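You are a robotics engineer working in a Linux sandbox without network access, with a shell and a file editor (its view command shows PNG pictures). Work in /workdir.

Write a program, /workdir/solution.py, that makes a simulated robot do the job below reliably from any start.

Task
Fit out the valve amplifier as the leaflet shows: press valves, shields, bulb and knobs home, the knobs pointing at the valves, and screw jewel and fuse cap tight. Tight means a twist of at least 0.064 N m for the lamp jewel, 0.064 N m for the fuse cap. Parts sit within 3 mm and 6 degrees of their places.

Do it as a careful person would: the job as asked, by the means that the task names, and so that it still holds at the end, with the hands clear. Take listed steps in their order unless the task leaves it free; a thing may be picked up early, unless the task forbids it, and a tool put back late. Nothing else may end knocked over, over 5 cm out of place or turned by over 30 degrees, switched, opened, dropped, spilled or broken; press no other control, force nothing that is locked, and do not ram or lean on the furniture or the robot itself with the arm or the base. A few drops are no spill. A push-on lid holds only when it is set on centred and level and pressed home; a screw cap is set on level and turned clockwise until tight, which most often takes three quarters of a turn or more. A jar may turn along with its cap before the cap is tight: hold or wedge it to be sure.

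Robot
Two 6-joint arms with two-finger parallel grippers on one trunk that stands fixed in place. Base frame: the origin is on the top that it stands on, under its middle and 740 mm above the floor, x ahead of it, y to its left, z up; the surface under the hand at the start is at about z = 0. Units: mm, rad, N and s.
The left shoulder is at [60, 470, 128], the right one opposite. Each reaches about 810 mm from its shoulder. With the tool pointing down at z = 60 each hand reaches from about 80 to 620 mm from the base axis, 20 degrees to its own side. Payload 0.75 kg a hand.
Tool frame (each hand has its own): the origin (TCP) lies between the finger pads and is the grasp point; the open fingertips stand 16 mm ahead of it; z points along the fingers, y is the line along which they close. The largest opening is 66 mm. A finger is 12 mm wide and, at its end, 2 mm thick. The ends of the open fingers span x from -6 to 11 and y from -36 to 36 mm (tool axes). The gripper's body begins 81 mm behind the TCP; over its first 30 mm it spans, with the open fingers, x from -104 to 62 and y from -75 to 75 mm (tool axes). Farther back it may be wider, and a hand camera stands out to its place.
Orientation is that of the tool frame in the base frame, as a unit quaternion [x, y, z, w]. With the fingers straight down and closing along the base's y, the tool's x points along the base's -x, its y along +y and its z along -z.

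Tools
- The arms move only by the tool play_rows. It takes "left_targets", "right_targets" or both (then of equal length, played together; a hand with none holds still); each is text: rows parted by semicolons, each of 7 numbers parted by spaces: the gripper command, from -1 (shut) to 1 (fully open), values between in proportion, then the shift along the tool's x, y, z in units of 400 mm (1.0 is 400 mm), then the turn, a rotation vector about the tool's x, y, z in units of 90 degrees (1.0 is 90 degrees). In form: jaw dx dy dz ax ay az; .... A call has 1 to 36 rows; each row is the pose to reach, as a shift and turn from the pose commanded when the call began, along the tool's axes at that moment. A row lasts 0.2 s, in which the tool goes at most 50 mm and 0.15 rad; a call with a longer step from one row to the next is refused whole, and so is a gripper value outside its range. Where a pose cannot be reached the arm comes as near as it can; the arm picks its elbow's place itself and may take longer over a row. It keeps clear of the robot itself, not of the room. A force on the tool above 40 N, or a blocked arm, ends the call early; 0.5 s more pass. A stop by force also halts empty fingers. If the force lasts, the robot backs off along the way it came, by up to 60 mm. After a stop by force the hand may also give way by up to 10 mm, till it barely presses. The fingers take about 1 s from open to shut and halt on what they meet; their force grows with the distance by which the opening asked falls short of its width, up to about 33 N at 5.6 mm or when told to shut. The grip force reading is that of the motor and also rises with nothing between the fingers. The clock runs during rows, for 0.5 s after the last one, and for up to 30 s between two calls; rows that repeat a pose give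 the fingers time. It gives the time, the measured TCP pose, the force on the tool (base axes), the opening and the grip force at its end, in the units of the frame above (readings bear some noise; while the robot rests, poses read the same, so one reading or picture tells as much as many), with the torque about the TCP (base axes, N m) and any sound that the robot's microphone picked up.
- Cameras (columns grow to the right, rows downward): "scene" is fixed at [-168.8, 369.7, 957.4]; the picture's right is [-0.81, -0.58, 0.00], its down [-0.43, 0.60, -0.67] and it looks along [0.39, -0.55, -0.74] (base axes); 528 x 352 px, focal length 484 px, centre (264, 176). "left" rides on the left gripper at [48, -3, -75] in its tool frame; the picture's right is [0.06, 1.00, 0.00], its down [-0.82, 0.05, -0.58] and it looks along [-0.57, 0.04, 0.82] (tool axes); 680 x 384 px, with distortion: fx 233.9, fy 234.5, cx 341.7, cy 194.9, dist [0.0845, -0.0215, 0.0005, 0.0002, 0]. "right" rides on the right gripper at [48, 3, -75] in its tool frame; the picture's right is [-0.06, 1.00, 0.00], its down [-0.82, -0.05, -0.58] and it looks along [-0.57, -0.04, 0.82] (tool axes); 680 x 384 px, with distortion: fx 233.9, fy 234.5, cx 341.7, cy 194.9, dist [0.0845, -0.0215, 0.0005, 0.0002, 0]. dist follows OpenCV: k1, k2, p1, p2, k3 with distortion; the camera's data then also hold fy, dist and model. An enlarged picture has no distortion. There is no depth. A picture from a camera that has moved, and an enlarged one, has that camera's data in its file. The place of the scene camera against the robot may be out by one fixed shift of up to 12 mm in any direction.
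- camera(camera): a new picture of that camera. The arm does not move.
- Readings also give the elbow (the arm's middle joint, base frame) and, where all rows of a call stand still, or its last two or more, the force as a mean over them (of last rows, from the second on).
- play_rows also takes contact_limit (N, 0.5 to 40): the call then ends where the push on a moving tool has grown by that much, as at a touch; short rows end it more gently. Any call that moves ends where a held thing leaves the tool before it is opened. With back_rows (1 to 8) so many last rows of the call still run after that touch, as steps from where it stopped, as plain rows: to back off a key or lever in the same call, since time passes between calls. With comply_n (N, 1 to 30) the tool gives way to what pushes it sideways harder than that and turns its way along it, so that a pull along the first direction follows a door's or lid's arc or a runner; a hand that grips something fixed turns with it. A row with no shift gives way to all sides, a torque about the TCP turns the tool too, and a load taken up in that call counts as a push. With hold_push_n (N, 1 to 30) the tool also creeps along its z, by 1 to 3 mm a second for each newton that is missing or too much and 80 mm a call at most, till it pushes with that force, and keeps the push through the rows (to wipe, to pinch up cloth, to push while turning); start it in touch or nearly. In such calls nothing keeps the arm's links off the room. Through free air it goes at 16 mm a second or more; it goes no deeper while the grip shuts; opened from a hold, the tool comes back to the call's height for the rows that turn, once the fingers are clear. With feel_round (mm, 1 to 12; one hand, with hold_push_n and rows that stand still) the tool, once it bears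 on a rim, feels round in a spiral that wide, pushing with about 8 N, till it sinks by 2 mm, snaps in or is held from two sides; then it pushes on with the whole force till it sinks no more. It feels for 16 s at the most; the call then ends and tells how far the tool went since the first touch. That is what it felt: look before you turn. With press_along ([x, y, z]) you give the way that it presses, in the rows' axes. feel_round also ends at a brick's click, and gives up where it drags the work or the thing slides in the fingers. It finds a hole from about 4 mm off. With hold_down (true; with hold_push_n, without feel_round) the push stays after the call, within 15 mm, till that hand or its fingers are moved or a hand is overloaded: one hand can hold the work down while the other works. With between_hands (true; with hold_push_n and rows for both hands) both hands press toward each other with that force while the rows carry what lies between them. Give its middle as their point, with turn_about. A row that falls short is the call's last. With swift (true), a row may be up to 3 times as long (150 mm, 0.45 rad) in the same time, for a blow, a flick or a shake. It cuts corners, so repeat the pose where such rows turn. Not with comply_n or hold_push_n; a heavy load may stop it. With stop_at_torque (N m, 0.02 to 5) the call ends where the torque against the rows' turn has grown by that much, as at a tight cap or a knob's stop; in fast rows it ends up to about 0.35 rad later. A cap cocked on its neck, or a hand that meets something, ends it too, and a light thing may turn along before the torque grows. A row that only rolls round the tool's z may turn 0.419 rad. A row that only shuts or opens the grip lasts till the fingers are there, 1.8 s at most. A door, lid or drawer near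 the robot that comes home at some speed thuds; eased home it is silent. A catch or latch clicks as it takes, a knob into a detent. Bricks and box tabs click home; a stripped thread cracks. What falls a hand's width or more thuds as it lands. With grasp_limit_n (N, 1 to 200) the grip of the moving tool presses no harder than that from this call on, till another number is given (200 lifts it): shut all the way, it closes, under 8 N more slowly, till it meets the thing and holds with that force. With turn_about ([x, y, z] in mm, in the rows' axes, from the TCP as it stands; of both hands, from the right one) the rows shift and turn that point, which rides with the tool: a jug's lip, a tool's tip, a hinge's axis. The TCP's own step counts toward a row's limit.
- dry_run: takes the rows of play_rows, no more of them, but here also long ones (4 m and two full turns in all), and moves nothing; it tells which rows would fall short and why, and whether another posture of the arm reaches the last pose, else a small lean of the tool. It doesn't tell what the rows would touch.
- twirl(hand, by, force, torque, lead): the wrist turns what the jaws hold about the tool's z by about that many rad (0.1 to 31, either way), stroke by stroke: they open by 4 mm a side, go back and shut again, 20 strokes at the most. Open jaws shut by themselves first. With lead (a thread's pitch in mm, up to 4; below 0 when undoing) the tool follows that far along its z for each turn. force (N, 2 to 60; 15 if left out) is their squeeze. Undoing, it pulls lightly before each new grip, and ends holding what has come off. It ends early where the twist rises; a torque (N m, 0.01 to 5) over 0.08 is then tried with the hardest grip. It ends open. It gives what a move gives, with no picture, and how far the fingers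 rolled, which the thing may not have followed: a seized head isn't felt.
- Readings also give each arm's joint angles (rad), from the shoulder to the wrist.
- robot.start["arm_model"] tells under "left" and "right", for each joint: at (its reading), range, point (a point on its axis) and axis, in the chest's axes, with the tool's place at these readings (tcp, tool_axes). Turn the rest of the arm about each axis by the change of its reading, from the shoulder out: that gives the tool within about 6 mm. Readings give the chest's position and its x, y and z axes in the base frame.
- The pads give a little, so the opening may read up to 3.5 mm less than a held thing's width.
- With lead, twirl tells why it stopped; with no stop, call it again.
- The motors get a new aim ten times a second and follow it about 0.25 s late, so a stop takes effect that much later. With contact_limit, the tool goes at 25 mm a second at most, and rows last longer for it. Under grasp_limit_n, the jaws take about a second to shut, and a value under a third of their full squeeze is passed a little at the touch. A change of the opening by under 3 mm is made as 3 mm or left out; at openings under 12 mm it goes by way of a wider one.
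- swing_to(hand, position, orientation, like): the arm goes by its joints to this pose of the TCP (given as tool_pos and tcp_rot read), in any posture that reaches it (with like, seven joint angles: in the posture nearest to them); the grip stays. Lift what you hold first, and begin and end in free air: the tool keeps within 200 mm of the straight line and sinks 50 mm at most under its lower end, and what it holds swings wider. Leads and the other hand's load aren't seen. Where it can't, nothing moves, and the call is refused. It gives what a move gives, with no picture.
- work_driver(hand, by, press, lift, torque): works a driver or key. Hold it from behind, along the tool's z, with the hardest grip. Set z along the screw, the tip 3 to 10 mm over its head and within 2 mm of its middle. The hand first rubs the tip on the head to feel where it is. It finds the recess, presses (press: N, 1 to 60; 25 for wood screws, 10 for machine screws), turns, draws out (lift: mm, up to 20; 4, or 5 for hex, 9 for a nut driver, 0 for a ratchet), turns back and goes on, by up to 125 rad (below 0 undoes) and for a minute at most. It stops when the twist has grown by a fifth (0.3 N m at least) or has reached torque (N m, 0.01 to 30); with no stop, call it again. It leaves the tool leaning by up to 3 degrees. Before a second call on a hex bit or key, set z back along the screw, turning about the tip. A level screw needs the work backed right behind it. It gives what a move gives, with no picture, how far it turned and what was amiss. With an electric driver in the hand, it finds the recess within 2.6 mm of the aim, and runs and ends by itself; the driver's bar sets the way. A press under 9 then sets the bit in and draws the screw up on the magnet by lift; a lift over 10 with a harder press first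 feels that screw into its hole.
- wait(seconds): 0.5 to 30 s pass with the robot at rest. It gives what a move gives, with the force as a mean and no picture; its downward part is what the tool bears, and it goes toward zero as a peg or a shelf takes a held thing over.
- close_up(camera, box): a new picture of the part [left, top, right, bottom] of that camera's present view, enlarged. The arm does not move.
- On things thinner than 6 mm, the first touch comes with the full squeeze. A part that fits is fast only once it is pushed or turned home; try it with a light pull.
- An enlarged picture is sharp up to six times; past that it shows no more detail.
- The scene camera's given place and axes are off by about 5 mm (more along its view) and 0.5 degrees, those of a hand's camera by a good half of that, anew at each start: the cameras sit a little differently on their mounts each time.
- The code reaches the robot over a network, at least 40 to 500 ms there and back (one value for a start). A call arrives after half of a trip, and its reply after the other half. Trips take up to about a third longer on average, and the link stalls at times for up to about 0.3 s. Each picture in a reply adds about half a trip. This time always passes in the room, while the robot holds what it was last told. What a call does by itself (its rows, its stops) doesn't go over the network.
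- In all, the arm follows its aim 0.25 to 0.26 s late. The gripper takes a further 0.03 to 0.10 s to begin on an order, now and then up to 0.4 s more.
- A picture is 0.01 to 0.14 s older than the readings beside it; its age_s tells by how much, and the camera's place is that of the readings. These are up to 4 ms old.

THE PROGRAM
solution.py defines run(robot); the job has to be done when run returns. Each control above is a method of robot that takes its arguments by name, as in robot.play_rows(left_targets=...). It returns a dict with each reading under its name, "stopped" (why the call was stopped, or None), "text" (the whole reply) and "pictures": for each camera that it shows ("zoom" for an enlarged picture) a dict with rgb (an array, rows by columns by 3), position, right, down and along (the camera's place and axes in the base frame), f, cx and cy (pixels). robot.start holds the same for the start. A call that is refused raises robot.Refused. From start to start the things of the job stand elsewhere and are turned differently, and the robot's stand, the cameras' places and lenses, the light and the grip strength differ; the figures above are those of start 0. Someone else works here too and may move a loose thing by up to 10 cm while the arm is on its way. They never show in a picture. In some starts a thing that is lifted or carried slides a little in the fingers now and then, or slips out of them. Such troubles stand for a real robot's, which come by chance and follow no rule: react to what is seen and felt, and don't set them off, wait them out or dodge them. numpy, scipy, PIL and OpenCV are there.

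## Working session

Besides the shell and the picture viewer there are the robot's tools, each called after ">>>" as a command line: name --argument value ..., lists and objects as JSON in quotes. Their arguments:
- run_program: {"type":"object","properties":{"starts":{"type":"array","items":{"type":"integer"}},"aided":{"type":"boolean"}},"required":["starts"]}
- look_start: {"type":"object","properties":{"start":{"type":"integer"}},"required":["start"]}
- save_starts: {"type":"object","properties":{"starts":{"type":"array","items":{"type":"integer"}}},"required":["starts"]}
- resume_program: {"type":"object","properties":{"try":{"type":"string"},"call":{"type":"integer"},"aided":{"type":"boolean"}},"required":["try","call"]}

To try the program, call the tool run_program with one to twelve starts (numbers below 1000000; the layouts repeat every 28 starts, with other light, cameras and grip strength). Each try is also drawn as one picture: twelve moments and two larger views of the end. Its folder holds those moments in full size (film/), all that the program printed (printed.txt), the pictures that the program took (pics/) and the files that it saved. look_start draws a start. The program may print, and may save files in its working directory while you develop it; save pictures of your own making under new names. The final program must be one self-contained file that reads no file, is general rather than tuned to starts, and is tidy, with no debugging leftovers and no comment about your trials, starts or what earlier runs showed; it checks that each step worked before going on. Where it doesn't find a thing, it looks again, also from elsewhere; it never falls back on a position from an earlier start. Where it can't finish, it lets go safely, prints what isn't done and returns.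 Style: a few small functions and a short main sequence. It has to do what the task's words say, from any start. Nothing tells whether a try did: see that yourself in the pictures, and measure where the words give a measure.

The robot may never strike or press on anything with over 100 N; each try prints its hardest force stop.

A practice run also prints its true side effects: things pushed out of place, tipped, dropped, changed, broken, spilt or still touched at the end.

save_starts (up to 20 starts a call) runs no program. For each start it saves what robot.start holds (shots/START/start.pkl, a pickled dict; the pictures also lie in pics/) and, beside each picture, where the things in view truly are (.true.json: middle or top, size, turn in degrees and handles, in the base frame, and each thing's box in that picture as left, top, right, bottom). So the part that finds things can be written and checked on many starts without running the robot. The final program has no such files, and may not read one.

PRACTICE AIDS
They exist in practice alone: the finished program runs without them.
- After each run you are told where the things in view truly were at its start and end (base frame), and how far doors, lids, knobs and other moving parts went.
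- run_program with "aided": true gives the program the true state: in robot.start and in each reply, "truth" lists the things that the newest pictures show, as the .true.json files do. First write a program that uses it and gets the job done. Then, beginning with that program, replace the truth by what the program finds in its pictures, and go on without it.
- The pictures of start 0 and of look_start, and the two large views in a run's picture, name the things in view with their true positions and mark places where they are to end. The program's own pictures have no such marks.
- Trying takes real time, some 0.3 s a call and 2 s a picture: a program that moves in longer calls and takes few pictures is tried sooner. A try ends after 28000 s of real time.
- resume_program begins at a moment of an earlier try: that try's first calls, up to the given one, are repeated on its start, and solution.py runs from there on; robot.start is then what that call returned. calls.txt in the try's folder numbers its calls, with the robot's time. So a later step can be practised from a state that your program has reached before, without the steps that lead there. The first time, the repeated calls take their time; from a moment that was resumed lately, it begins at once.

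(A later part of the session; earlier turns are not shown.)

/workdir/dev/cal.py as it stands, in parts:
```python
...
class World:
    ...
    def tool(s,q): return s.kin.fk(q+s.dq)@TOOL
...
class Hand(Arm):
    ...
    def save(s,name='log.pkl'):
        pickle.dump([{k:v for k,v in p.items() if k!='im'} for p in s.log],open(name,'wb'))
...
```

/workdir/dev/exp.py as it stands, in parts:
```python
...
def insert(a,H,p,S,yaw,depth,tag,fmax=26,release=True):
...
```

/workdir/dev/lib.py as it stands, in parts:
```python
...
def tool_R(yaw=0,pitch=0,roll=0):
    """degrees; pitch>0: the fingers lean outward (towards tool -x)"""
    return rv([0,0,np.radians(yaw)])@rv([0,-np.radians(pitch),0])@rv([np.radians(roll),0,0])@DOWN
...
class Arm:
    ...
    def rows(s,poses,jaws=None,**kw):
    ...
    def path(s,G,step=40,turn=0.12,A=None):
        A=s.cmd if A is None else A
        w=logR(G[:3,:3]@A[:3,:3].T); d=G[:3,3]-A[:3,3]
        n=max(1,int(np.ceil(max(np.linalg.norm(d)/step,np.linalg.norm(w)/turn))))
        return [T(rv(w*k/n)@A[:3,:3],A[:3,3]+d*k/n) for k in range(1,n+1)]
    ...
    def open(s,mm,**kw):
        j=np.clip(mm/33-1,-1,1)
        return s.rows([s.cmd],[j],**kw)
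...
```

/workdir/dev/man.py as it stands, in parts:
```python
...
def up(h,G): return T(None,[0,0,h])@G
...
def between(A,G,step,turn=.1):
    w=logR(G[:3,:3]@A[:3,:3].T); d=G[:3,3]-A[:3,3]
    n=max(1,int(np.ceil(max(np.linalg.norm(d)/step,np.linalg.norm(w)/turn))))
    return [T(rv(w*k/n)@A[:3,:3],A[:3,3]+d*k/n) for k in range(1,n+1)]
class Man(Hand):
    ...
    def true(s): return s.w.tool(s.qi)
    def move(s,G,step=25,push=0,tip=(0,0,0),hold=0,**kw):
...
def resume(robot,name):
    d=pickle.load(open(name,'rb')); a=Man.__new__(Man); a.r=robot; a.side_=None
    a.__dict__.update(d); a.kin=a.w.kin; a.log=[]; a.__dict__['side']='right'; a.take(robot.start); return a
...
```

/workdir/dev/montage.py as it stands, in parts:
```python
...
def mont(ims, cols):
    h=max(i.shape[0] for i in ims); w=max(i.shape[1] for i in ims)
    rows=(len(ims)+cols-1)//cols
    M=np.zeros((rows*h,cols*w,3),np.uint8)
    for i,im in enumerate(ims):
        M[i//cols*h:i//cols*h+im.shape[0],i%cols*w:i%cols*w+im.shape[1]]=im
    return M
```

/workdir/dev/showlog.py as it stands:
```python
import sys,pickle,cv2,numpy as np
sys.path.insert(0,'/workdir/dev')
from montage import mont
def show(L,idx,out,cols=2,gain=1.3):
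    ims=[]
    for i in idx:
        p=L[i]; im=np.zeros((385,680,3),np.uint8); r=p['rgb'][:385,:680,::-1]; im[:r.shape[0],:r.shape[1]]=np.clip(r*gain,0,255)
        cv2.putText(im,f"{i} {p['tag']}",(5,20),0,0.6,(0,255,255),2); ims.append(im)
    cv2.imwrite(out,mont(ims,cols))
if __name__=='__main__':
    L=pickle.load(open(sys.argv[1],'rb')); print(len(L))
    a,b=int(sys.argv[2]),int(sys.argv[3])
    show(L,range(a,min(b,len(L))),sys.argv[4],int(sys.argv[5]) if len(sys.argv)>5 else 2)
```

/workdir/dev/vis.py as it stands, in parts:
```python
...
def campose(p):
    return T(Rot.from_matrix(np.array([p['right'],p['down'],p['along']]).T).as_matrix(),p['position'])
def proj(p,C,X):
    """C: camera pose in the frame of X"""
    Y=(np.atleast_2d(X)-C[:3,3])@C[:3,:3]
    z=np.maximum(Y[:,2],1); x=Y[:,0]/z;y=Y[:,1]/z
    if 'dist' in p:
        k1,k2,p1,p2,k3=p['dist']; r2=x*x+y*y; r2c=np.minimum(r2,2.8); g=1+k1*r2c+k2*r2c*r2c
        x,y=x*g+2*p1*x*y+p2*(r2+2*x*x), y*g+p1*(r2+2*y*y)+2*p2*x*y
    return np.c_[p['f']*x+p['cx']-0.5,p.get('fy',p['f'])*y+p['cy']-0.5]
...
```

```bash
cd /workdir; cat dev/man.py dev/exp.py solution.py dev/sh.py
```

```text
from cal import *
def up(h,G): return T(None,[0,0,h])@G
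def pt(G,x): return G[:3,:3]@np.array(x,float)+G[:3,3]
K=np.array([70,270,270,55,120,20.])
def between(A,G,step,turn=.1):
    w=logR(G[:3,:3]@A[:3,:3].T); d=G[:3,3]-A[:3,3]
    n=max(1,int(np.ceil(max(np.linalg.norm(d)/step,np.linalg.norm(w)/turn))))
    return [T(rv(w*k/n)@A[:3,:3],A[:3,3]+d*k/n) for k in range(1,n+1)]
class Man(Hand):
    w=None; goal=None; way=np.zeros(6); trim=np.zeros(3); push=0
    def true(s): return s.w.tool(s.qi)
    def move(s,G,step=25,push=0,tip=(0,0,0),hold=0,**kw):
        if s.goal is None: s.goal=s.true()
        q=s.w.joints(s.goal,s.qi)[0]; rows=[]; P=between(s.goal,G,step)
        n=max(len(P),int(abs(push-s.push)/5))
        if n>len(P): P=[P[min(len(P)-1,i*len(P)//n)] for i in range(n)]
        for i,A in enumerate(P):
            qn,e=s.w.joints(A,q)
            if e>1: print('UNREACHABLE',A[:3,3],e)
            s.way=np.clip(s.way+(qn-q)/.001,-1,1); q=qn
            M,J=s.kin.fk(q,True); r=-J[2,1]
            lo=np.array([-1,2.5,0,-1.5,-3,-2])*1e-3; hi=np.array([1,.088*r-8.6,18,1.5,3,2])*1e-3
            lag=(lo+hi)/2+s.way*(lo-hi)/2
            f=s.push+(push-s.push)*(i+1)/len(P)
            Jz=(J[2]+np.cross(J[3:].T,M[:3,:3]@np.array(tip,float))[:,2])/1000
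            rows.append(T(None,s.trim)@s.kin.fk(q-lag-Jz*f/K))
        rows+=[rows[-1]]*hold; s.goal=G; s.push=push
        for i in range(0,len(rows),36):
            r=s.rows(rows[i:i+36],**kw)
            if r['stopped']: s.goal=None; s.push=0; s.trim=np.zeros(3); break
        return r
    def travel(s,G,z=200):
        A=s.true() if s.goal is None else s.goal
        if A[2,3]<z-10: s.move(up(z-A[2,3],A))
        s.trim=np.zeros(3); s.move(up(max(0,z-G[2,3]),G))
    def lower(s,G,heights,tip=(0,0,0),step=12):
        for h in heights:
            A=up(h,G); s.move(A,step); e=pt(A,tip)-pt(s.true(),tip); s.trim=s.trim+e*[.7,.7,.5]
        return e
    def tell(s,tag,tip=(0,0,0),frame=None):
        P=s.true() if frame is None else inv(frame)@s.true()
        print(tag,pt(P,tip).round(1),'F',s.force.round(),'o',s.opening,s.last['stopped'] or '',*[l for l in s.last['text'].split('\n') if not l.startswith(('left','right_','chest','time_s','right joints','stops so'))])
    def scene(s,X,half=40,tag=''):
        p=s.sp; uv=proj(p,campose(p),np.array(X,float))[0]
        return s.pic([uv[0]-half*1.5,uv[1]-half,uv[0]+half*1.5,uv[1]+half],tag,'scene')
    def observer(s):
        G=T(tool_R(-80,58),[300,190,175])
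        s.r.swing_to(hand='left',position=list(G[:3,3]),orientation=list(Rot.from_matrix(G[:3,:3]).as_quat()))
        p=s.pic(cam='left'); s.log.pop(); p.pop('rgb'); s.lp=p; s.lfix=np.zeros(2)
    def side(s,X,tag='',half=57):
        p=s.lp; uv=proj(p,campose(p),np.array(X,float))[0]+s.lfix
        p=s.pic([uv[0]-half,uv[1]-half*.565,uv[0]+half,uv[1]+half*.565],tag,'left'); p['rgb']=p['rgb'][::-1,::-1]
KEEP=('w','cmd','jaw','sp','lp','lfix','goal','way','trim','push','extra')
def resume(robot,name):
    d=pickle.load(open(name,'rb')); a=Man.__new__(Man); a.r=robot; a.side_=None
    a.__dict__.update(d); a.kin=a.w.kin; a.log=[]; a.__dict__['side']='right'; a.take(robot.start); return a
def checkpoint(a,name):
    a.goto(a.cmd,hold=0); pickle.dump({k:getattr(a,k,None) for k in KEEP},open(name,'wb')); print('checkpoint',name,a.time)
Man.view=Man.side; del Man.side
from man import *
OFF=np.array([-2.0,-.5,0])
def reach(G):
    return np.linalg.norm(G[:3,3]-200*G[:3,2]-[60,-470,128])
def stance(a,X,yaw=None,lift=110):
    az=np.degrees(np.arctan2(X[1]+470,X[0]-60)); yaw=az if yaw is None else yaw
    for pitch in (0,10,20,30,40):
        if reach(T(tool_R(yaw,pitch),X+[0,0,lift]))<585: break
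    return yaw,pitch
def pick(a,X,tips,width,yaw=None,pitch=None,lim=200):
    X=np.array(X,float)+OFF; y,p=stance(a,X+[0,0,tips+16],yaw); p=p if pitch is None else pitch
    G=T(tool_R(y,p),X+[0,0,tips])@T(None,[-3,0,-16] if p==0 else [-3,0,-12]); a.open(min(66,width+18)); a.trim=np.zeros(3); a.move(up(max(110,175-G[2,3]),G)); a.lower(G,(70,50)); a.pic(tag='above'); a.lower(G,(25,12,0)); a.pic(tag='at')
    a.open(0,grasp_limit_n=lim); a.tell(('shut',round(y),p)); a.pic(tag='shut'); H=inv(a.true())@T(None,X); a.goal=G=a.true(); a.trim=np.zeros(3)
    a.move(up(10,G),4); a.move(up(30,G),10); a.move(up(max(110,175-G[2,3]),G)); return H,p
def profile(a,H,p,tag):
    P=T(tool_R(0,p),[0,0,0]); X=np.array([300,-80,160]); P[:3,3]=X-P[:3,:3]@H[:3,3]; a.move(P,hold=1); a.view(X+[0,0,25],'profile '+tag,70)
def insert(a,H,p,S,yaw,depth,tag,fmax=26,release=True):
    S=a.w.W@T(None,S); P=T(tool_R(yaw,p),[0,0,0]); P[:3,3]=S[:3,3]-P[:3,:3]@H[:3,3]; tip=H[:3,3]
    a.move(up(170-S[2,3],P)); a.lower(P,(40,20,10),tip); a.pic(tag='hover'); a.pic([230,70,460,200],'hover'); a.lower(P,(5,2),tip); a.view(S[:3,3]+[0,0,30],'hover '+tag)
    h=0; f=0
    for k in range(40):
        z=(inv(S)@a.true()@np.r_[tip,1])[2]
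        if a.force[2]>5 or f: f+=3
        h=min(h-.3,z-(1 if f else 2.5 if depth+z<12 else 8)) if k else 0
        r=a.move(up(h,P),3,f,tip,hold=1); a.tell((tag,f),tip,S)
        if f>=fmax or 'heard' in r['text'] or r['stopped']: break
    if not release: return P,S
    a.view(S[:3,3]+[0,0,30],'in '+tag); a.goal=G=a.true(); a.move(G); a.open(a.opening+8); a.move(up(15,G),5); a.move(up(max(70,200-G[2,3]),G)); a.view(S[:3,3]+[0,0,30],'done '+tag)
def screw(a,H,S,width,tag,strokes=6,lim=200,stop=.2):
    tip=H[:3,3]
    def pose(yaw,z):
        P=T(tool_R(yaw,0),[0,0,0]); P[:3,3]=S[:3,3]+[0,0,z]-P[:3,:3]@tip; return P
    z=(inv(S)@a.true()@np.r_[tip,1])[2]; tot=0
    for k in range(strokes):
        for yaw in range(25,-41,-15):
            r=a.move(pose(yaw,z-1),3,3,tip,hold=1); tot+=15
            zz=(inv(S)@a.true()@np.r_[tip,1]); z=min(z,zz[2]); lag=(a.qi-a.kin.ik(a.cmd,a.qi)[0])
            print(tag,tot,zz[:3].round(1),'Fz %.0f Tz %.2f lag'%(a.force[2],a.torque[2]),(lag[[0,3,5]]*1e3).round(),[l for l in r['text'].split('\n') if 'heard' in l] or '')
            if abs(lag[5])>stop/10: break
        else:
            a.move(pose(yaw,z),3,0); a.open(width+7); a.move(pose(40,z),3); a.open(0,grasp_limit_n=lim); continue
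        break
    a.move(pose(yaw,z),3,0); a.view(S[:3,3]+[0,0,30],'tight '+tag); a.open(width+7); a.move(up(15,a.goal),5); a.move(up(110,a.goal)); a.view(S[:3,3]+[0,0,30],'done '+tag)
def screw2(a,H,S,width,tag,strokes=12,lim=200,stop=.3,y0=60,y1=-60,push=2):
    tip=H[:3,3].copy(); z=(inv(S)@a.true()@np.r_[tip,1])[2]; tot=0; tip[:2]=[3,0]
    def pose(yaw,z):
        P=T(tool_R(yaw,0),[0,0,0]); P[:3,3]=S[:3,3]+[0,0,z]-P[:3,:3]@tip; return P
    for k in range(strokes):
        a.move(a.goal,3,0); a.open(width+7); a.move(pose(y0,z+3),3); a.trim=np.zeros(3); a.lower(pose(y0,z),(1.5,0),tip); a.open(0,grasp_limit_n=lim); R=[]; z0=(inv(S)@a.true()@np.r_[tip,1])[2]
        for yaw in np.linspace(y0,y1,7)[1:]:
            r=a.move(pose(yaw,z-.3*(y0-yaw)/120),3,push,tip,hold=1); tot+=(y0-y1)/6
            zz=(inv(S)@a.true()@np.r_[tip,1]); lag=(a.qi-a.kin.ik(a.cmd,a.qi)[0]); R.append((a.torque[2]*100,lag[5]*1e3,a.force[2],zz[2]-z0))
            if 'heard' in r['text']: print(r['text'].split('\n')[-1])
            if a.torque[2]>stop: break
        R=np.array(R); print(tag,tot,'Tz',R[:,0].round(),'lag',R[:,1].round(),'Fz',R[:,2].round(),'dz',R[-1,3].round(1),zz[:2].round(1))
        if k%2==0: a.view(S[:3,3]+[0,0,10],str(tot),30)
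        if a.torque[2]>stop: break
    a.move(pose(yaw,z),3,0); a.open(width+7); a.move(up(15,a.goal),5); a.move(up(110,a.goal)); a.view(S[:3,3]+[0,0,10],'done '+tag,30)
def screw3(a,H,S,width,tag,strokes=14,y0=60,y1=-60,push=2,upto=.2):
    tip=H[:3,3].copy(); z=(inv(S)@a.true()@np.r_[tip,1])[2]; tot=0; tip[:2]=[3,0]
    def pose(yaw,z):
        P=T(tool_R(yaw,0),[0,0,0]); P[:3,3]=S[:3,3]+[0,0,z]-P[:3,:3]@tip; return P
    def yawnow(): R=a.true(); return np.degrees(np.arctan2(-R[1,0],-R[0,0]))
    for k in range(strokes):
        a.move(a.goal,3,0); a.open(width+7); a.move(pose(y0,z+3),3); a.trim=np.zeros(3); a.lower(pose(y0,z),(1.5,0),tip); a.open(0)
        r=a.move(pose(y1,z-.3),3,push,tip,stop_at_torque=.1); tot+=y0-yawnow()
        if r['stopped']: break
    print(tag,'turned',tot,a.torque,r['stopped']); y=yawnow(); z=(inv(S)@a.true()@np.r_[tip,1])[2]; R=[]
    for k in range(25):
        r=a.move(pose(y-3*k,z),3,push,tip,hold=2); R.append((3*k,y-yawnow(),a.torque[2]*100))
        if 'heard' in r['text']: print(r['text'].split('\n')[-1],k)
        if a.torque[2]>upto: break
    print(np.array(R).T.round())
    a.move(pose(yawnow(),z),3,0); a.open(width+7); a.move(up(15,a.goal),5); a.move(up(110,a.goal)); a.view(S[:3,3]+[0,0,10],'done '+tag,30)
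import sys; sys.path.insert(0,'/workdir/dev')
from exp import *
def shot(a,X,half,tag):
    p=a.log[-1] if a.log else None
    C=a.w.tool(a.qi)@a.w.M; uv=proj(a.sp0,C,np.array(X,float))[0]; s=234*half/np.linalg.norm(C[:3,3]-X)
    p=a.pic([uv[0]-s*1.77,uv[1]-s,uv[0]+s*1.77,uv[1]+s],tag); p['X']=X; p['true']=a.true()
    p['C']=C@inv(a.M1)@inv(a.pose)@campose(p)
def run(robot):
    a=resume(robot,'/workdir/runs/011_start0/cal.pkl'); a.move(up(80,a.true())); a.sp0=a.pic(); a.M1=inv(a.pose)@campose(a.sp0); a.log=[]
    for tag,X,half,yaws in (('small',[212,-6,45],38,(20,110)),('power',[209,48,55],50,(10,60)),('rect',[378,60,62],58,(30,90)),('shield',[277,-535,40],42,(-40,20)),('bulb',[251,-487,22],22,(-50,30)),('jewel',[308,-469,20],22,(-70,40)),('fuse',[365,-450,24],24,(-70,-20)),('cap',[422,-431,17],20,(-60,0)),('knob',[184,-200,8],22,(-25,65,140))):
        for yaw in yaws:
            R=tool_R(yaw,42); X=np.array(X,float); d=(R@[-np.sin(.3),0,np.cos(.3)]); dist=max(170,(135-X[2])/-d[2]) if tag!='knob' else 130
            G=T(R,X-dist*d)@T(None,[-48,0,75]); a.move(up(200-G[2,3],G)); a.move(G,hold=1); shot(a,X,half,tag); a.move(up(200-G[2,3],G))
    G=T(tool_R(-25,-15),[184,-200,45])@T(None,[-25,0,0]); a.move(G,hold=1); shot(a,np.array([184,-200,8.]),22,'knobtop')
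    a.save()
import sys; sys.path.insert(0,'/workdir/dev')
from showlog import *
def sh(run,pred,out='/workdir/view/a.png',cols=3,k=.8):
    L=pickle.load(open(f'/workdir/runs/{run}/log.pkl','rb'))
    idx=pred if isinstance(pred,(list,range)) else [i for i,p in enumerate(L) if pred(i,p['tag'])]
    show(L,[i%len(L) for i in idx],out,cols); im=cv2.imread(out); cv2.imwrite(out,cv2.resize(im,None,fx=k,fy=k,interpolation=cv2.INTER_AREA)); return L
```

```bash
cd /workdir; cat dev/showlog.py dev/montage.py; cat shots/0/pics/*scene*.true.json | head -c 2500; ls shots/0/pics
```

```text
import sys,pickle,cv2,numpy as np
sys.path.insert(0,'/workdir/dev')
from montage import mont
def show(L,idx,out,cols=2,gain=1.3):
    ims=[]
    for i in idx:
        p=L[i]; im=np.zeros((385,680,3),np.uint8); r=p['rgb'][:385,:680,::-1]; im[:r.shape[0],:r.shape[1]]=np.clip(r*gain,0,255)
        cv2.putText(im,f"{i} {p['tag']}",(5,20),0,0.6,(0,255,255),2); ims.append(im)
    cv2.imwrite(out,mont(ims,cols))
if __name__=='__main__':
    L=pickle.load(open(sys.argv[1],'rb')); print(len(L))
    a,b=int(sys.argv[2]),int(sys.argv[3])
    show(L,range(a,min(b,len(L))),sys.argv[4],int(sys.argv[5]) if len(sys.argv)>5 else 2)
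import numpy as np
def mont(ims, cols):
    h=max(i.shape[0] for i in ims); w=max(i.shape[1] for i in ims)
    rows=(len(ims)+cols-1)//cols
    M=np.zeros((rows*h,cols*w,3),np.uint8)
    for i,im in enumerate(ims):
        M[i//cols*h:i//cols*h+im.shape[0],i%cols*w:i%cols*w+im.shape[1]]=im
    return M
{"time_s": 0.0, "things": [{"name": "glass fuse", "centre": [365.0, -450.0, 24.0], "size": [6.0, 6.0, 32.0], "yaw": -72.0, "tilt": 0, "foot_top_z": [8.0, 40.0]}, {"name": "small valve", "centre": [212.0, -6.0, 43.0], "size": [21.0, 20.0, 59.0], "yaw": -86.0, "tilt": 0, "foot_top_z": [13.0, 72.0], "box": [216, 268, 227, 286]}, {"name": "valve shield", "centre": [277.0, -535.0, 40.0], "size": [24.0, 26.0, 63.0], "yaw": -72.0, "tilt": 0, "foot_top_z": [8.0, 71.0], "box": [318, 120, 329, 143]}, {"name": "small valve", "centre": [297.0, 0.0, 43.0], "size": [21.0, 20.0, 59.0], "yaw": -86.0, "tilt": 0, "foot_top_z": [13.0, 72.0], "box": [185, 250, 196, 268]}, {"name": "valve shield", "centre": [353.0, -511.0, 40.0], "size": [24.0, 26.0, 63.0], "yaw": -72.0, "tilt": 0, "foot_top_z": [8.0, 71.0], "box": [291, 115, 301, 137]}, {"name": "small valve", "centre": [382.0, 6.0, 43.0], "size": [21.0, 20.0, 59.0], "yaw": -86.0, "tilt": 0, "foot_top_z": [13.0, 72.0], "box": [155, 234, 167, 251]}, {"name": "valve shield", "centre": [429.0, -486.0, 40.0], "size": [24.0, 26.0, 63.0], "yaw": -72.0, "tilt": 0, "foot_top_z": [8.0, 71.0], "box": [265, 109, 274, 131]}, {"name": "power valve", "centre": [209.0, 48.0, 49.0], "size": [32.0, 31.0, 85.0], "yaw": -86.0, "tilt": 0, "foot_top_z": [6.0, 92.0], "box": [198, 280, 215, 309]}, {"name": "power valve", "centre": [293.0, 54.0, 49.0], "size": [32.0, 31.0, 85.0], "yaw": -86.0, "tilt": 0, "foot_top_z": [6.0, 92.0], "box": [166, 261, 184, 289]}, {"name":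 "rectifier valve", "centre": [378.0, 60.0, 57.0], "size": [37.0, 37.0, 101.0], "yaw": -86.0, "tilt": 0, "foot_top_z": [6.0, 107.0], "box": [134, 240, 154, 271]}, {"name": "pilot bulb", "centre": [251.0, -487.0, 21.0], "size": [10.0, 10.0, 26.0], "yaw": -72.0, "tilt": 0, "foot_top_z": [8.0, 35.0]}, {"name": "lamp jewel", "centre": [308.0, -469.0, 20.0], "size": [20.0, 21.0, 24.0], "yaw": -72.0, "tilt": 0, "foot_top_z": [8.0, 32.0], "box": [297, 142, 305, 151]}, {"name": "fuse cap", "centre": [422.0, -431.0, 17.0], "size": [19.0, 19.0, 18.0], "yaw": -72.0, "tilt": 0, "foot_top_z": [8.0, 26.0], "box": [257, 133, 263, 142]}, {"name": "pointer knob", "centre": [166.0, -122.0, 8.0], "size": [19.0, 32.0, 16.0], "yaw": -55.0, "tilt": 0, "foot_top_z": [0.0, 16.0], "box": [264, 256, 277, 265]}, {"name": "pointer knob", "centre": [279.0, -182.0, 8.0], "size": [19.0, 32.0, 16.0], "yaw": -154.0, "tilt": 0, "foot_top_z": [0.0, 16.0], "box": [243, 213, 251, 226]}, {"name": "pointer knob", "centre": 000_left.json
000_left.png
000_left.true.json
000_right.json
000_right.png
000_right.true.json
000_scene.json
000_scene.png
000_scene.true.json
```

View /workdir/start0/pics/000_scene.png

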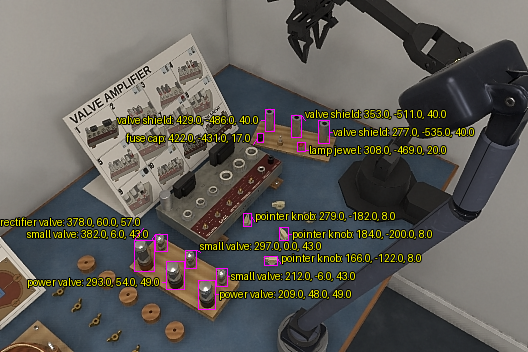

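```bash
cd /workdir; python - <<'E'
s=open('dev/man.py').read()
s=s.replace("        rows+=[rows[-1]]*hold; s.goal=G","        rows=[B for A,C in zip([s.cmd]+rows,rows) for B in between(A,C,46,.14)]\n        rows+=[rows[-1]]*hold; s.goal=G")
open('dev/man.py','w').write(s)
E
```

```text
(no output)
```

>>> resume_program --try "011_start0" --call 24

```text
start 0: the program crashed; ended at 77 s after 33 calls; force stops 0; side effects: none; picture: runs/021_start0/film.png
truly, at the start (base frame, mm): glass fuse middle [365.0, -450.0, 24.0], turned -72.0 degrees; small valve middle [212.0, -6.0, 43.0], turned -86.0 degrees; valve shield middle [277.0, -535.0, 40.0], turned -72.0 degrees; small valve middle [297.0, 0.0, 43.0], turned -86.0 degrees; valve shield middle [353.0, -511.0, 40.0], turned -72.0 degrees; small valve middle [382.0, 6.0, 43.0], turned -86.0 degrees; valve shield middle [429.0, -486.0, 40.0], turned -72.0 degrees; power valve middle [209.0, 48.0, 49.0], turned -86.0 degrees; power valve middle [293.0, 54.0, 49.0], turned -86.0 degrees; rectifier valve middle [378.0, 60.0, 57.0], turned -86.0 degrees; pilot bulb middle [251.0, -487.0, 21.0], turned -72.0 degrees; lamp jewel middle [308.0, -469.0, 20.0], turned -72.0 degrees; fuse cap middle [422.0, -431.0, 17.0], turned -72.0 degrees; pointer knob middle [166.0, -122.0, 8.0], turned -55.0 degrees; pointer knob middle [279.0, -182.0, 8.0], turned -154.0 degrees; pointer knob middle [184.0, -200.0, 8.0], turned -115.0 degrees
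truly, at the end (base frame, mm): glass fuse middle [365.0, -450.0, 24.0], turned -72.0 degrees; small valve middle [212.0, -6.0, 43.0], turned -86.0 degrees; valve shield middle [277.0, -535.0, 40.0], turned -72.0 degrees; small valve middle [297.0, 0.0, 43.0], turned -86.0 degrees; valve shield middle [353.0, -511.0, 40.0], turned -72.0 degrees; small valve middle [382.0, 6.0, 43.0], turned -86.0 degrees; valve shield middle [429.0, -486.0, 40.0], turned -72.0 degrees; power valve middle [209.0, 48.0, 49.0], turned -86.0 degrees; power valve middle [293.0, 54.0, 49.0], turned -86.0 degrees; rectifier valve middle [378.0, 60.0, 57.0], turned -86.0 degrees; lamp jewel middle [308.0, -469.0, 20.0], turned -72.0 degrees; fuse cap middle [422.0, -431.0, 17.0], turned -72.0 degrees; pointer knob middle [166.0, -122.0, 8.0], turned -55.0 degrees; pointer knob middle [279.0, -182.0, 8.0], turned -154.0 degrees; pointer knob middle [184.0, -200.0, 8.0], turned -115.0 degrees; pointer knob middle [244.0, -266.0, 8.0], turned -53.0 degrees
STOPPED stopped in row 23 (right hand): the arm was blocked (upper arm on something outside); the commanded pose is now the measured one
STOPPED stopped in row 2 (right hand): the arm was blocked (upper arm on something outside); the commanded pose is now the measured one
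STOPPED stopped in row 3 (right hand): the arm was blocked (upper arm on something outside); the commanded pose is now the measured one
Traceback (most recent call last):
  File "solution.py", line 13, in run
    G=T(R,X-dist*d)@T(None,[-48,0,75]); a.move(up(200-G[2,3],G)); a.move(G,hold=1); shot(a,X,half,tag); a.move(up(200-G[2,3],G))
                                                                                    ~~~~^^^^^^^^^^^^^^
  File "solution.py", line 6, in shot
    p=a.pic([uv[0]-s*1.77,uv[1]-s,uv[0]+s*1.77,uv[1]+s],tag); p['X']=X; p['true']=a.true()
  File "/workdir/dev/cal.py", line 49, in pic
    p=super().pic(*a,**k); p['qi']=s.qi.copy(); return p
  File "/workdir/dev/lib.py", line 82, in pic
    r=s.r.camera(camera=cam) if box is None else s.r.close_up(camera=cam,box=[int(v) for v in box])
                                                 ~~~~~~~~~~~~^^^^^^^^^^^^^^^^^^^^^^^^^^^^^^^^^^^^^^
Refused: -9 is not a number from 0 to 384
```

View /workdir/runs/021_start0/film.png

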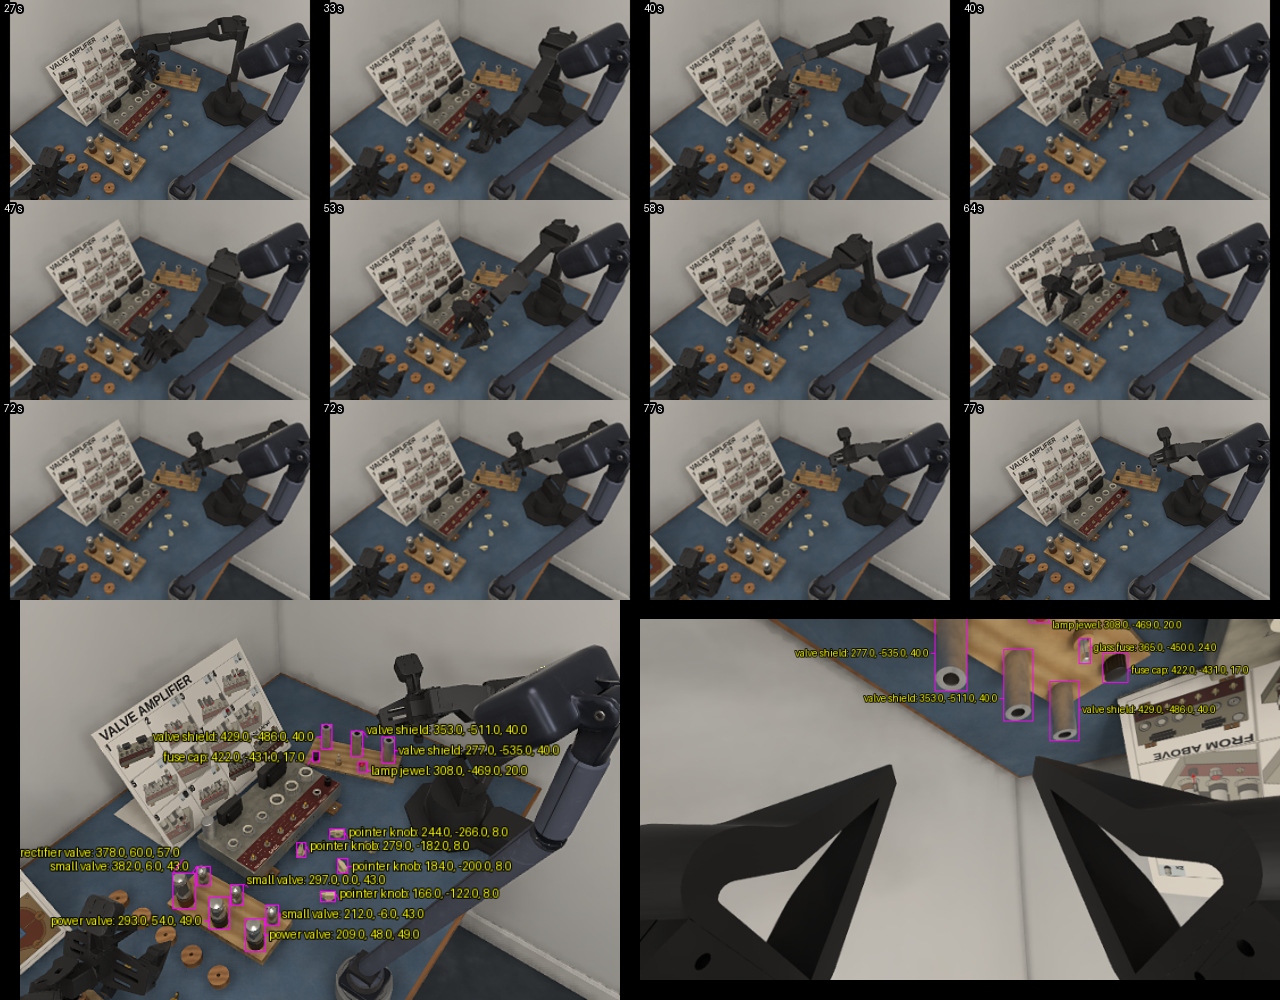

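```bash
cd /workdir; tail -12 runs/021_start0/calls.txt | cut -c1-200; ls runs/021_start0 runs/021_start0/film
```

```text
45 59.6 s close_up
46 61.0 s play_rows
47 63.9 s play_rows
48 65.3 s play_rows
49 65.3 s close_up
50 66.8 s play_rows
51 71.9 s play_rows
52 73.5 s play_rows
53 73.6 s close_up
54 75.1 s play_rows
55 76.0 s play_rows
56 77.0 s play_rows
runs/021_start0:
calls.txt
film
film.png
pics
printed.txt
solution.py

runs/021_start0/film:
00_27s.png
01_33s.png
02_40s.png
03_40s.png
04_47s.png
05_53s.png
06_58s.png
07_64s.png
08_72s.png
09_72s.png
10_77s.png
11_77s.png
```

```bash
cd /workdir; python - <<'E'
import sys; sys.path.insert(0,'dev')
from showlog import *
ims=[]
for s in (0,3,9):
    L=pickle.load(open(f'runs/005_start{s}/log.pkl','rb'))
    for i in (1,2,3): ims.append(L[i]['rgb'][:,:,::-1])
cv2.imwrite('view/a.png',mont(ims,3))
E
ls runs/021_start0/pics
```

```text
032_right.json
032_right.png
036_zoom.json
036_zoom.png
041_zoom.json
041_zoom.png
046_zoom.json
046_zoom.png
051_zoom.json
051_zoom.png
056_zoom.json
056_zoom.png
061_zoom.json
061_zoom.png
066_zoom.json
066_zoom.png
```

View /workdir/view/a.png

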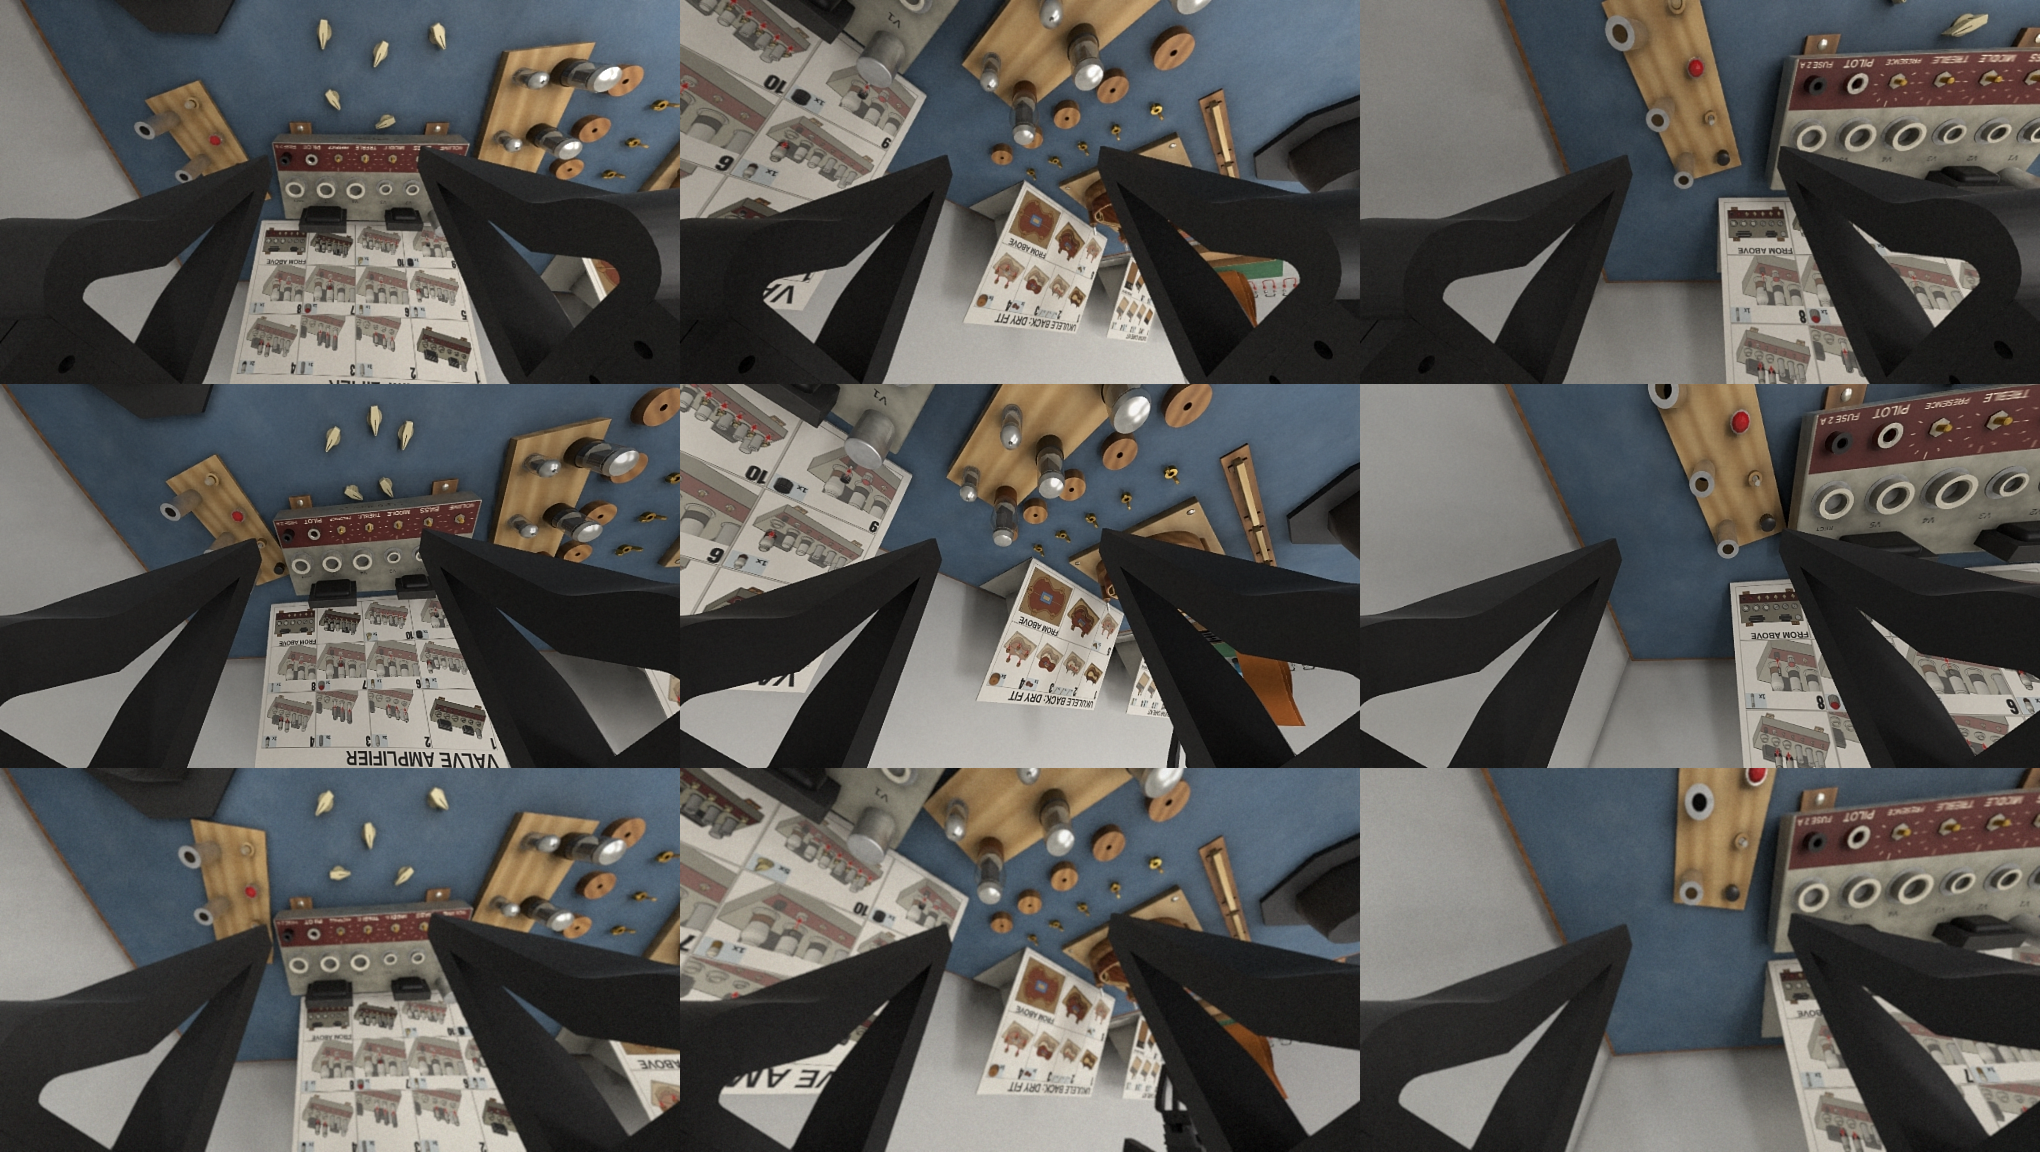

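```bash
cd /workdir; python - <<'E'
import sys; sys.path.insert(0,'dev')
from showlog import *
ims=[cv2.imread(f'runs/021_start0/pics/{i:03d}_zoom.png')[::-1,::-1] for i in (36,41,46,51,56,61)]
cv2.imwrite('view/a.png',mont(ims,3)); print(ims[0].shape)
E
cat runs/021_start0/pics/036_zoom.json
```

```text
(385, 680, 3)
{"position": [65.6, -49.9, 133.8], "right": [-0.2636, 0.9606, 0.0886], "down": [0.2584, -0.0183, 0.9659], "along": [0.9294, 0.2775, -0.2433], "f": 919.4, "cx": 337.0, "cy": 467.2, "age_s": 0.023}
```

View /workdir/view/a.png

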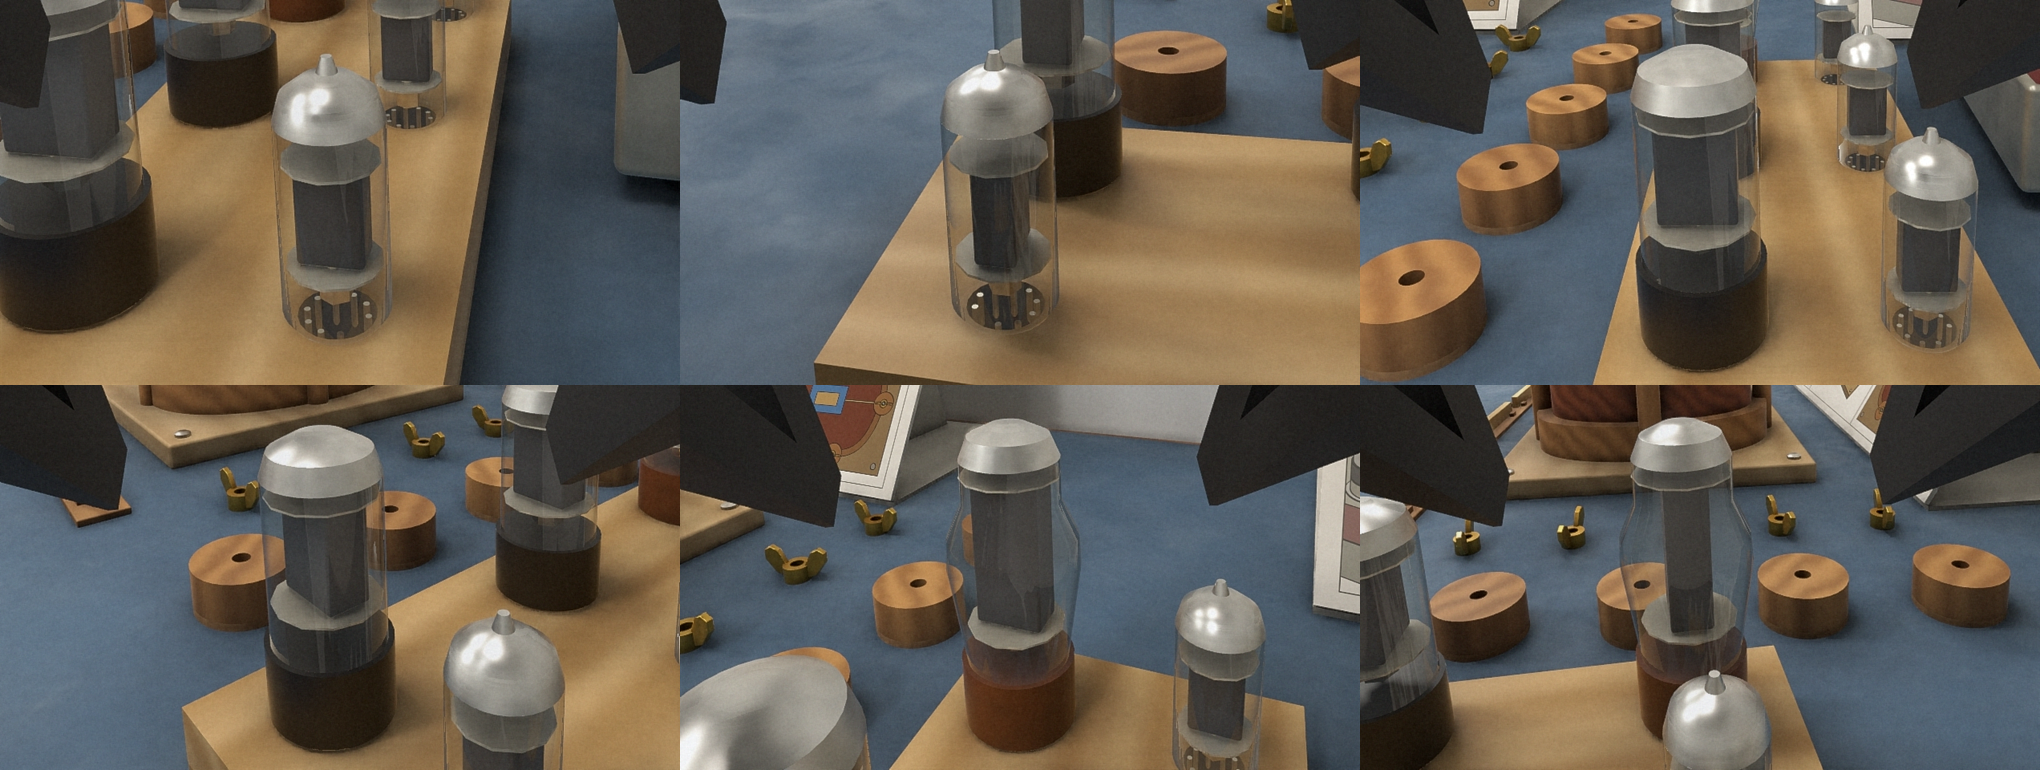

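```bash
cd /workdir; cat > solution.py <<'E'
import sys; sys.path.insert(0,'/workdir/dev')
from exp import *
def shot(a,X,half,tag):
    C=a.w.tool(a.qi)@a.w.M; uv=proj(a.sp0,C,np.array(X,float))[0]; s=max(32,234*half/np.linalg.norm(C[:3,3]-X)); uv[1]=max(uv[1],s+1)
    p=a.pic([uv[0]-s*1.77,uv[1]-s,uv[0]+s*1.77,uv[1]+s],tag); p['X']=X; p['true']=a.true()
    p['C']=C@inv(a.M1)@inv(a.pose)@campose(p)
def run(robot):
    a=resume(robot,'/workdir/runs/011_start0/cal.pkl'); a.move(up(80,a.true())); a.sp0=a.pic(); a.M1=inv(a.pose)@campose(a.sp0); a.log=[]
    for tag,X,half,yaws,pitch,dist in (('small',[212,-6,45],38,(20,110),42,170),('power',[209,48,55],50,(10,60),42,170),('rect',[378,60,62],58,(30,90),42,170),('shield',[429,-486,40],42,(-40,-90),30,190),('bulb',[251,-487,22],22,(-90,-130),30,170),('jewel',[308,-469,20],22,(-70,-110),30,170),('fuse',[365,-450,24],24,(-70,-100),30,170),('cap',[422,-431,17],20,(-50,-20),30,170),('knob',[184,-200,8],22,(-25,65,140),35,130)):
        for yaw in yaws:
            R=tool_R(yaw,pitch); X=np.array(X,float); d=(R@[-np.sin(.3),0,np.cos(.3)])
            G=T(R,X-dist*d)@T(None,[-48,0,75]); wr=G[:3,3]-200*G[:3,2]-[60,-470,128]
            if np.hypot(*wr[:2])<170: print('skip',tag,yaw); continue
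            a.move(up(200-G[2,3],G)); a.move(G,hold=1); shot(a,X,half,tag); a.move(up(200-G[2,3],G))
    G=T(tool_R(-25,-15),[184,-200,45])@T(None,[-25,0,0]); a.move(G,hold=1); shot(a,np.array([184,-200,8.]),22,'knobtop')
    a.save()
E
```

```text
(no output)
```

>>> resume_program --try "011_start0" --call 24

```text
start 0: the program ran to its end; ended at 150 s after 76 calls; force stops 0; side effects: none; picture: runs/022_start0/film.png
truly, at the start (base frame, mm): glass fuse middle [365.0, -450.0, 24.0], turned -72.0 degrees; small valve middle [212.0, -6.0, 43.0], turned -86.0 degrees; valve shield middle [277.0, -535.0, 40.0], turned -72.0 degrees; small valve middle [297.0, 0.0, 43.0], turned -86.0 degrees; valve shield middle [353.0, -511.0, 40.0], turned -72.0 degrees; small valve middle [382.0, 6.0, 43.0], turned -86.0 degrees; valve shield middle [429.0, -486.0, 40.0], turned -72.0 degrees; power valve middle [209.0, 48.0, 49.0], turned -86.0 degrees; power valve middle [293.0, 54.0, 49.0], turned -86.0 degrees; rectifier valve middle [378.0, 60.0, 57.0], turned -86.0 degrees; pilot bulb middle [251.0, -487.0, 21.0], turned -72.0 degrees; lamp jewel middle [308.0, -469.0, 20.0], turned -72.0 degrees; fuse cap middle [422.0, -431.0, 17.0], turned -72.0 degrees; pointer knob middle [166.0, -122.0, 8.0], turned -55.0 degrees; pointer knob middle [279.0, -182.0, 8.0], turned -154.0 degrees; pointer knob middle [184.0, -200.0, 8.0], turned -115.0 degrees
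truly, at the end (base frame, mm): small valve middle [212.0, -6.0, 43.0], turned -86.0 degrees; valve shield middle [277.0, -535.0, 40.0], turned -72.0 degrees; small valve middle [297.0, 0.0, 43.0], turned -86.0 degrees; valve shield middle [353.0, -511.0, 40.0], turned -72.0 degrees; small valve middle [382.0, 6.0, 43.0], turned -86.0 degrees; valve shield middle [429.0, -486.0, 40.0], turned -72.0 degrees; power valve middle [209.0, 48.0, 49.0], turned -86.0 degrees; power valve middle [293.0, 54.0, 49.0], turned -86.0 degrees; rectifier valve middle [378.0, 60.0, 57.0], turned -86.0 degrees; lamp jewel middle [308.0, -469.0, 20.0], turned -72.0 degrees; pointer knob middle [166.0, -122.0, 8.0], turned -55.0 degrees; pointer knob middle [279.0, -182.0, 8.0], turned -154.0 degrees; pointer knob middle [184.0, -200.0, 8.0], turned -115.0 degrees; pointer knob middle [244.0, -266.0, 8.0], turned -53.0 degrees; pointer knob middle [161.0, -278.0, 8.0], turned -96.0 degrees; clamp spool middle [291.0, 135.0, 9.0], turned -90.0 degrees
skip knob 65
```

```bash
cd /workdir; python - <<'E'
import sys; sys.path.insert(0,'dev')
from showlog import *
L=pickle.load(open('runs/022_start0/log.pkl','rb')); print([p['tag'] for p in L])
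ims=[np.clip(p['rgb'][::-1,::-1,::-1][:,130:550]*1.25,0,255).astype(np.uint8) for p in L[6:]]
cv2.imwrite('view/a.png',mont(ims,5))
E
```

```text
['small', 'small', 'power', 'power', 'rect', 'rect', 'shield', 'shield', 'bulb', 'bulb', 'jewel', 'jewel', 'fuse', 'fuse', 'cap', 'cap', 'knob', 'knob', 'knobtop']
```

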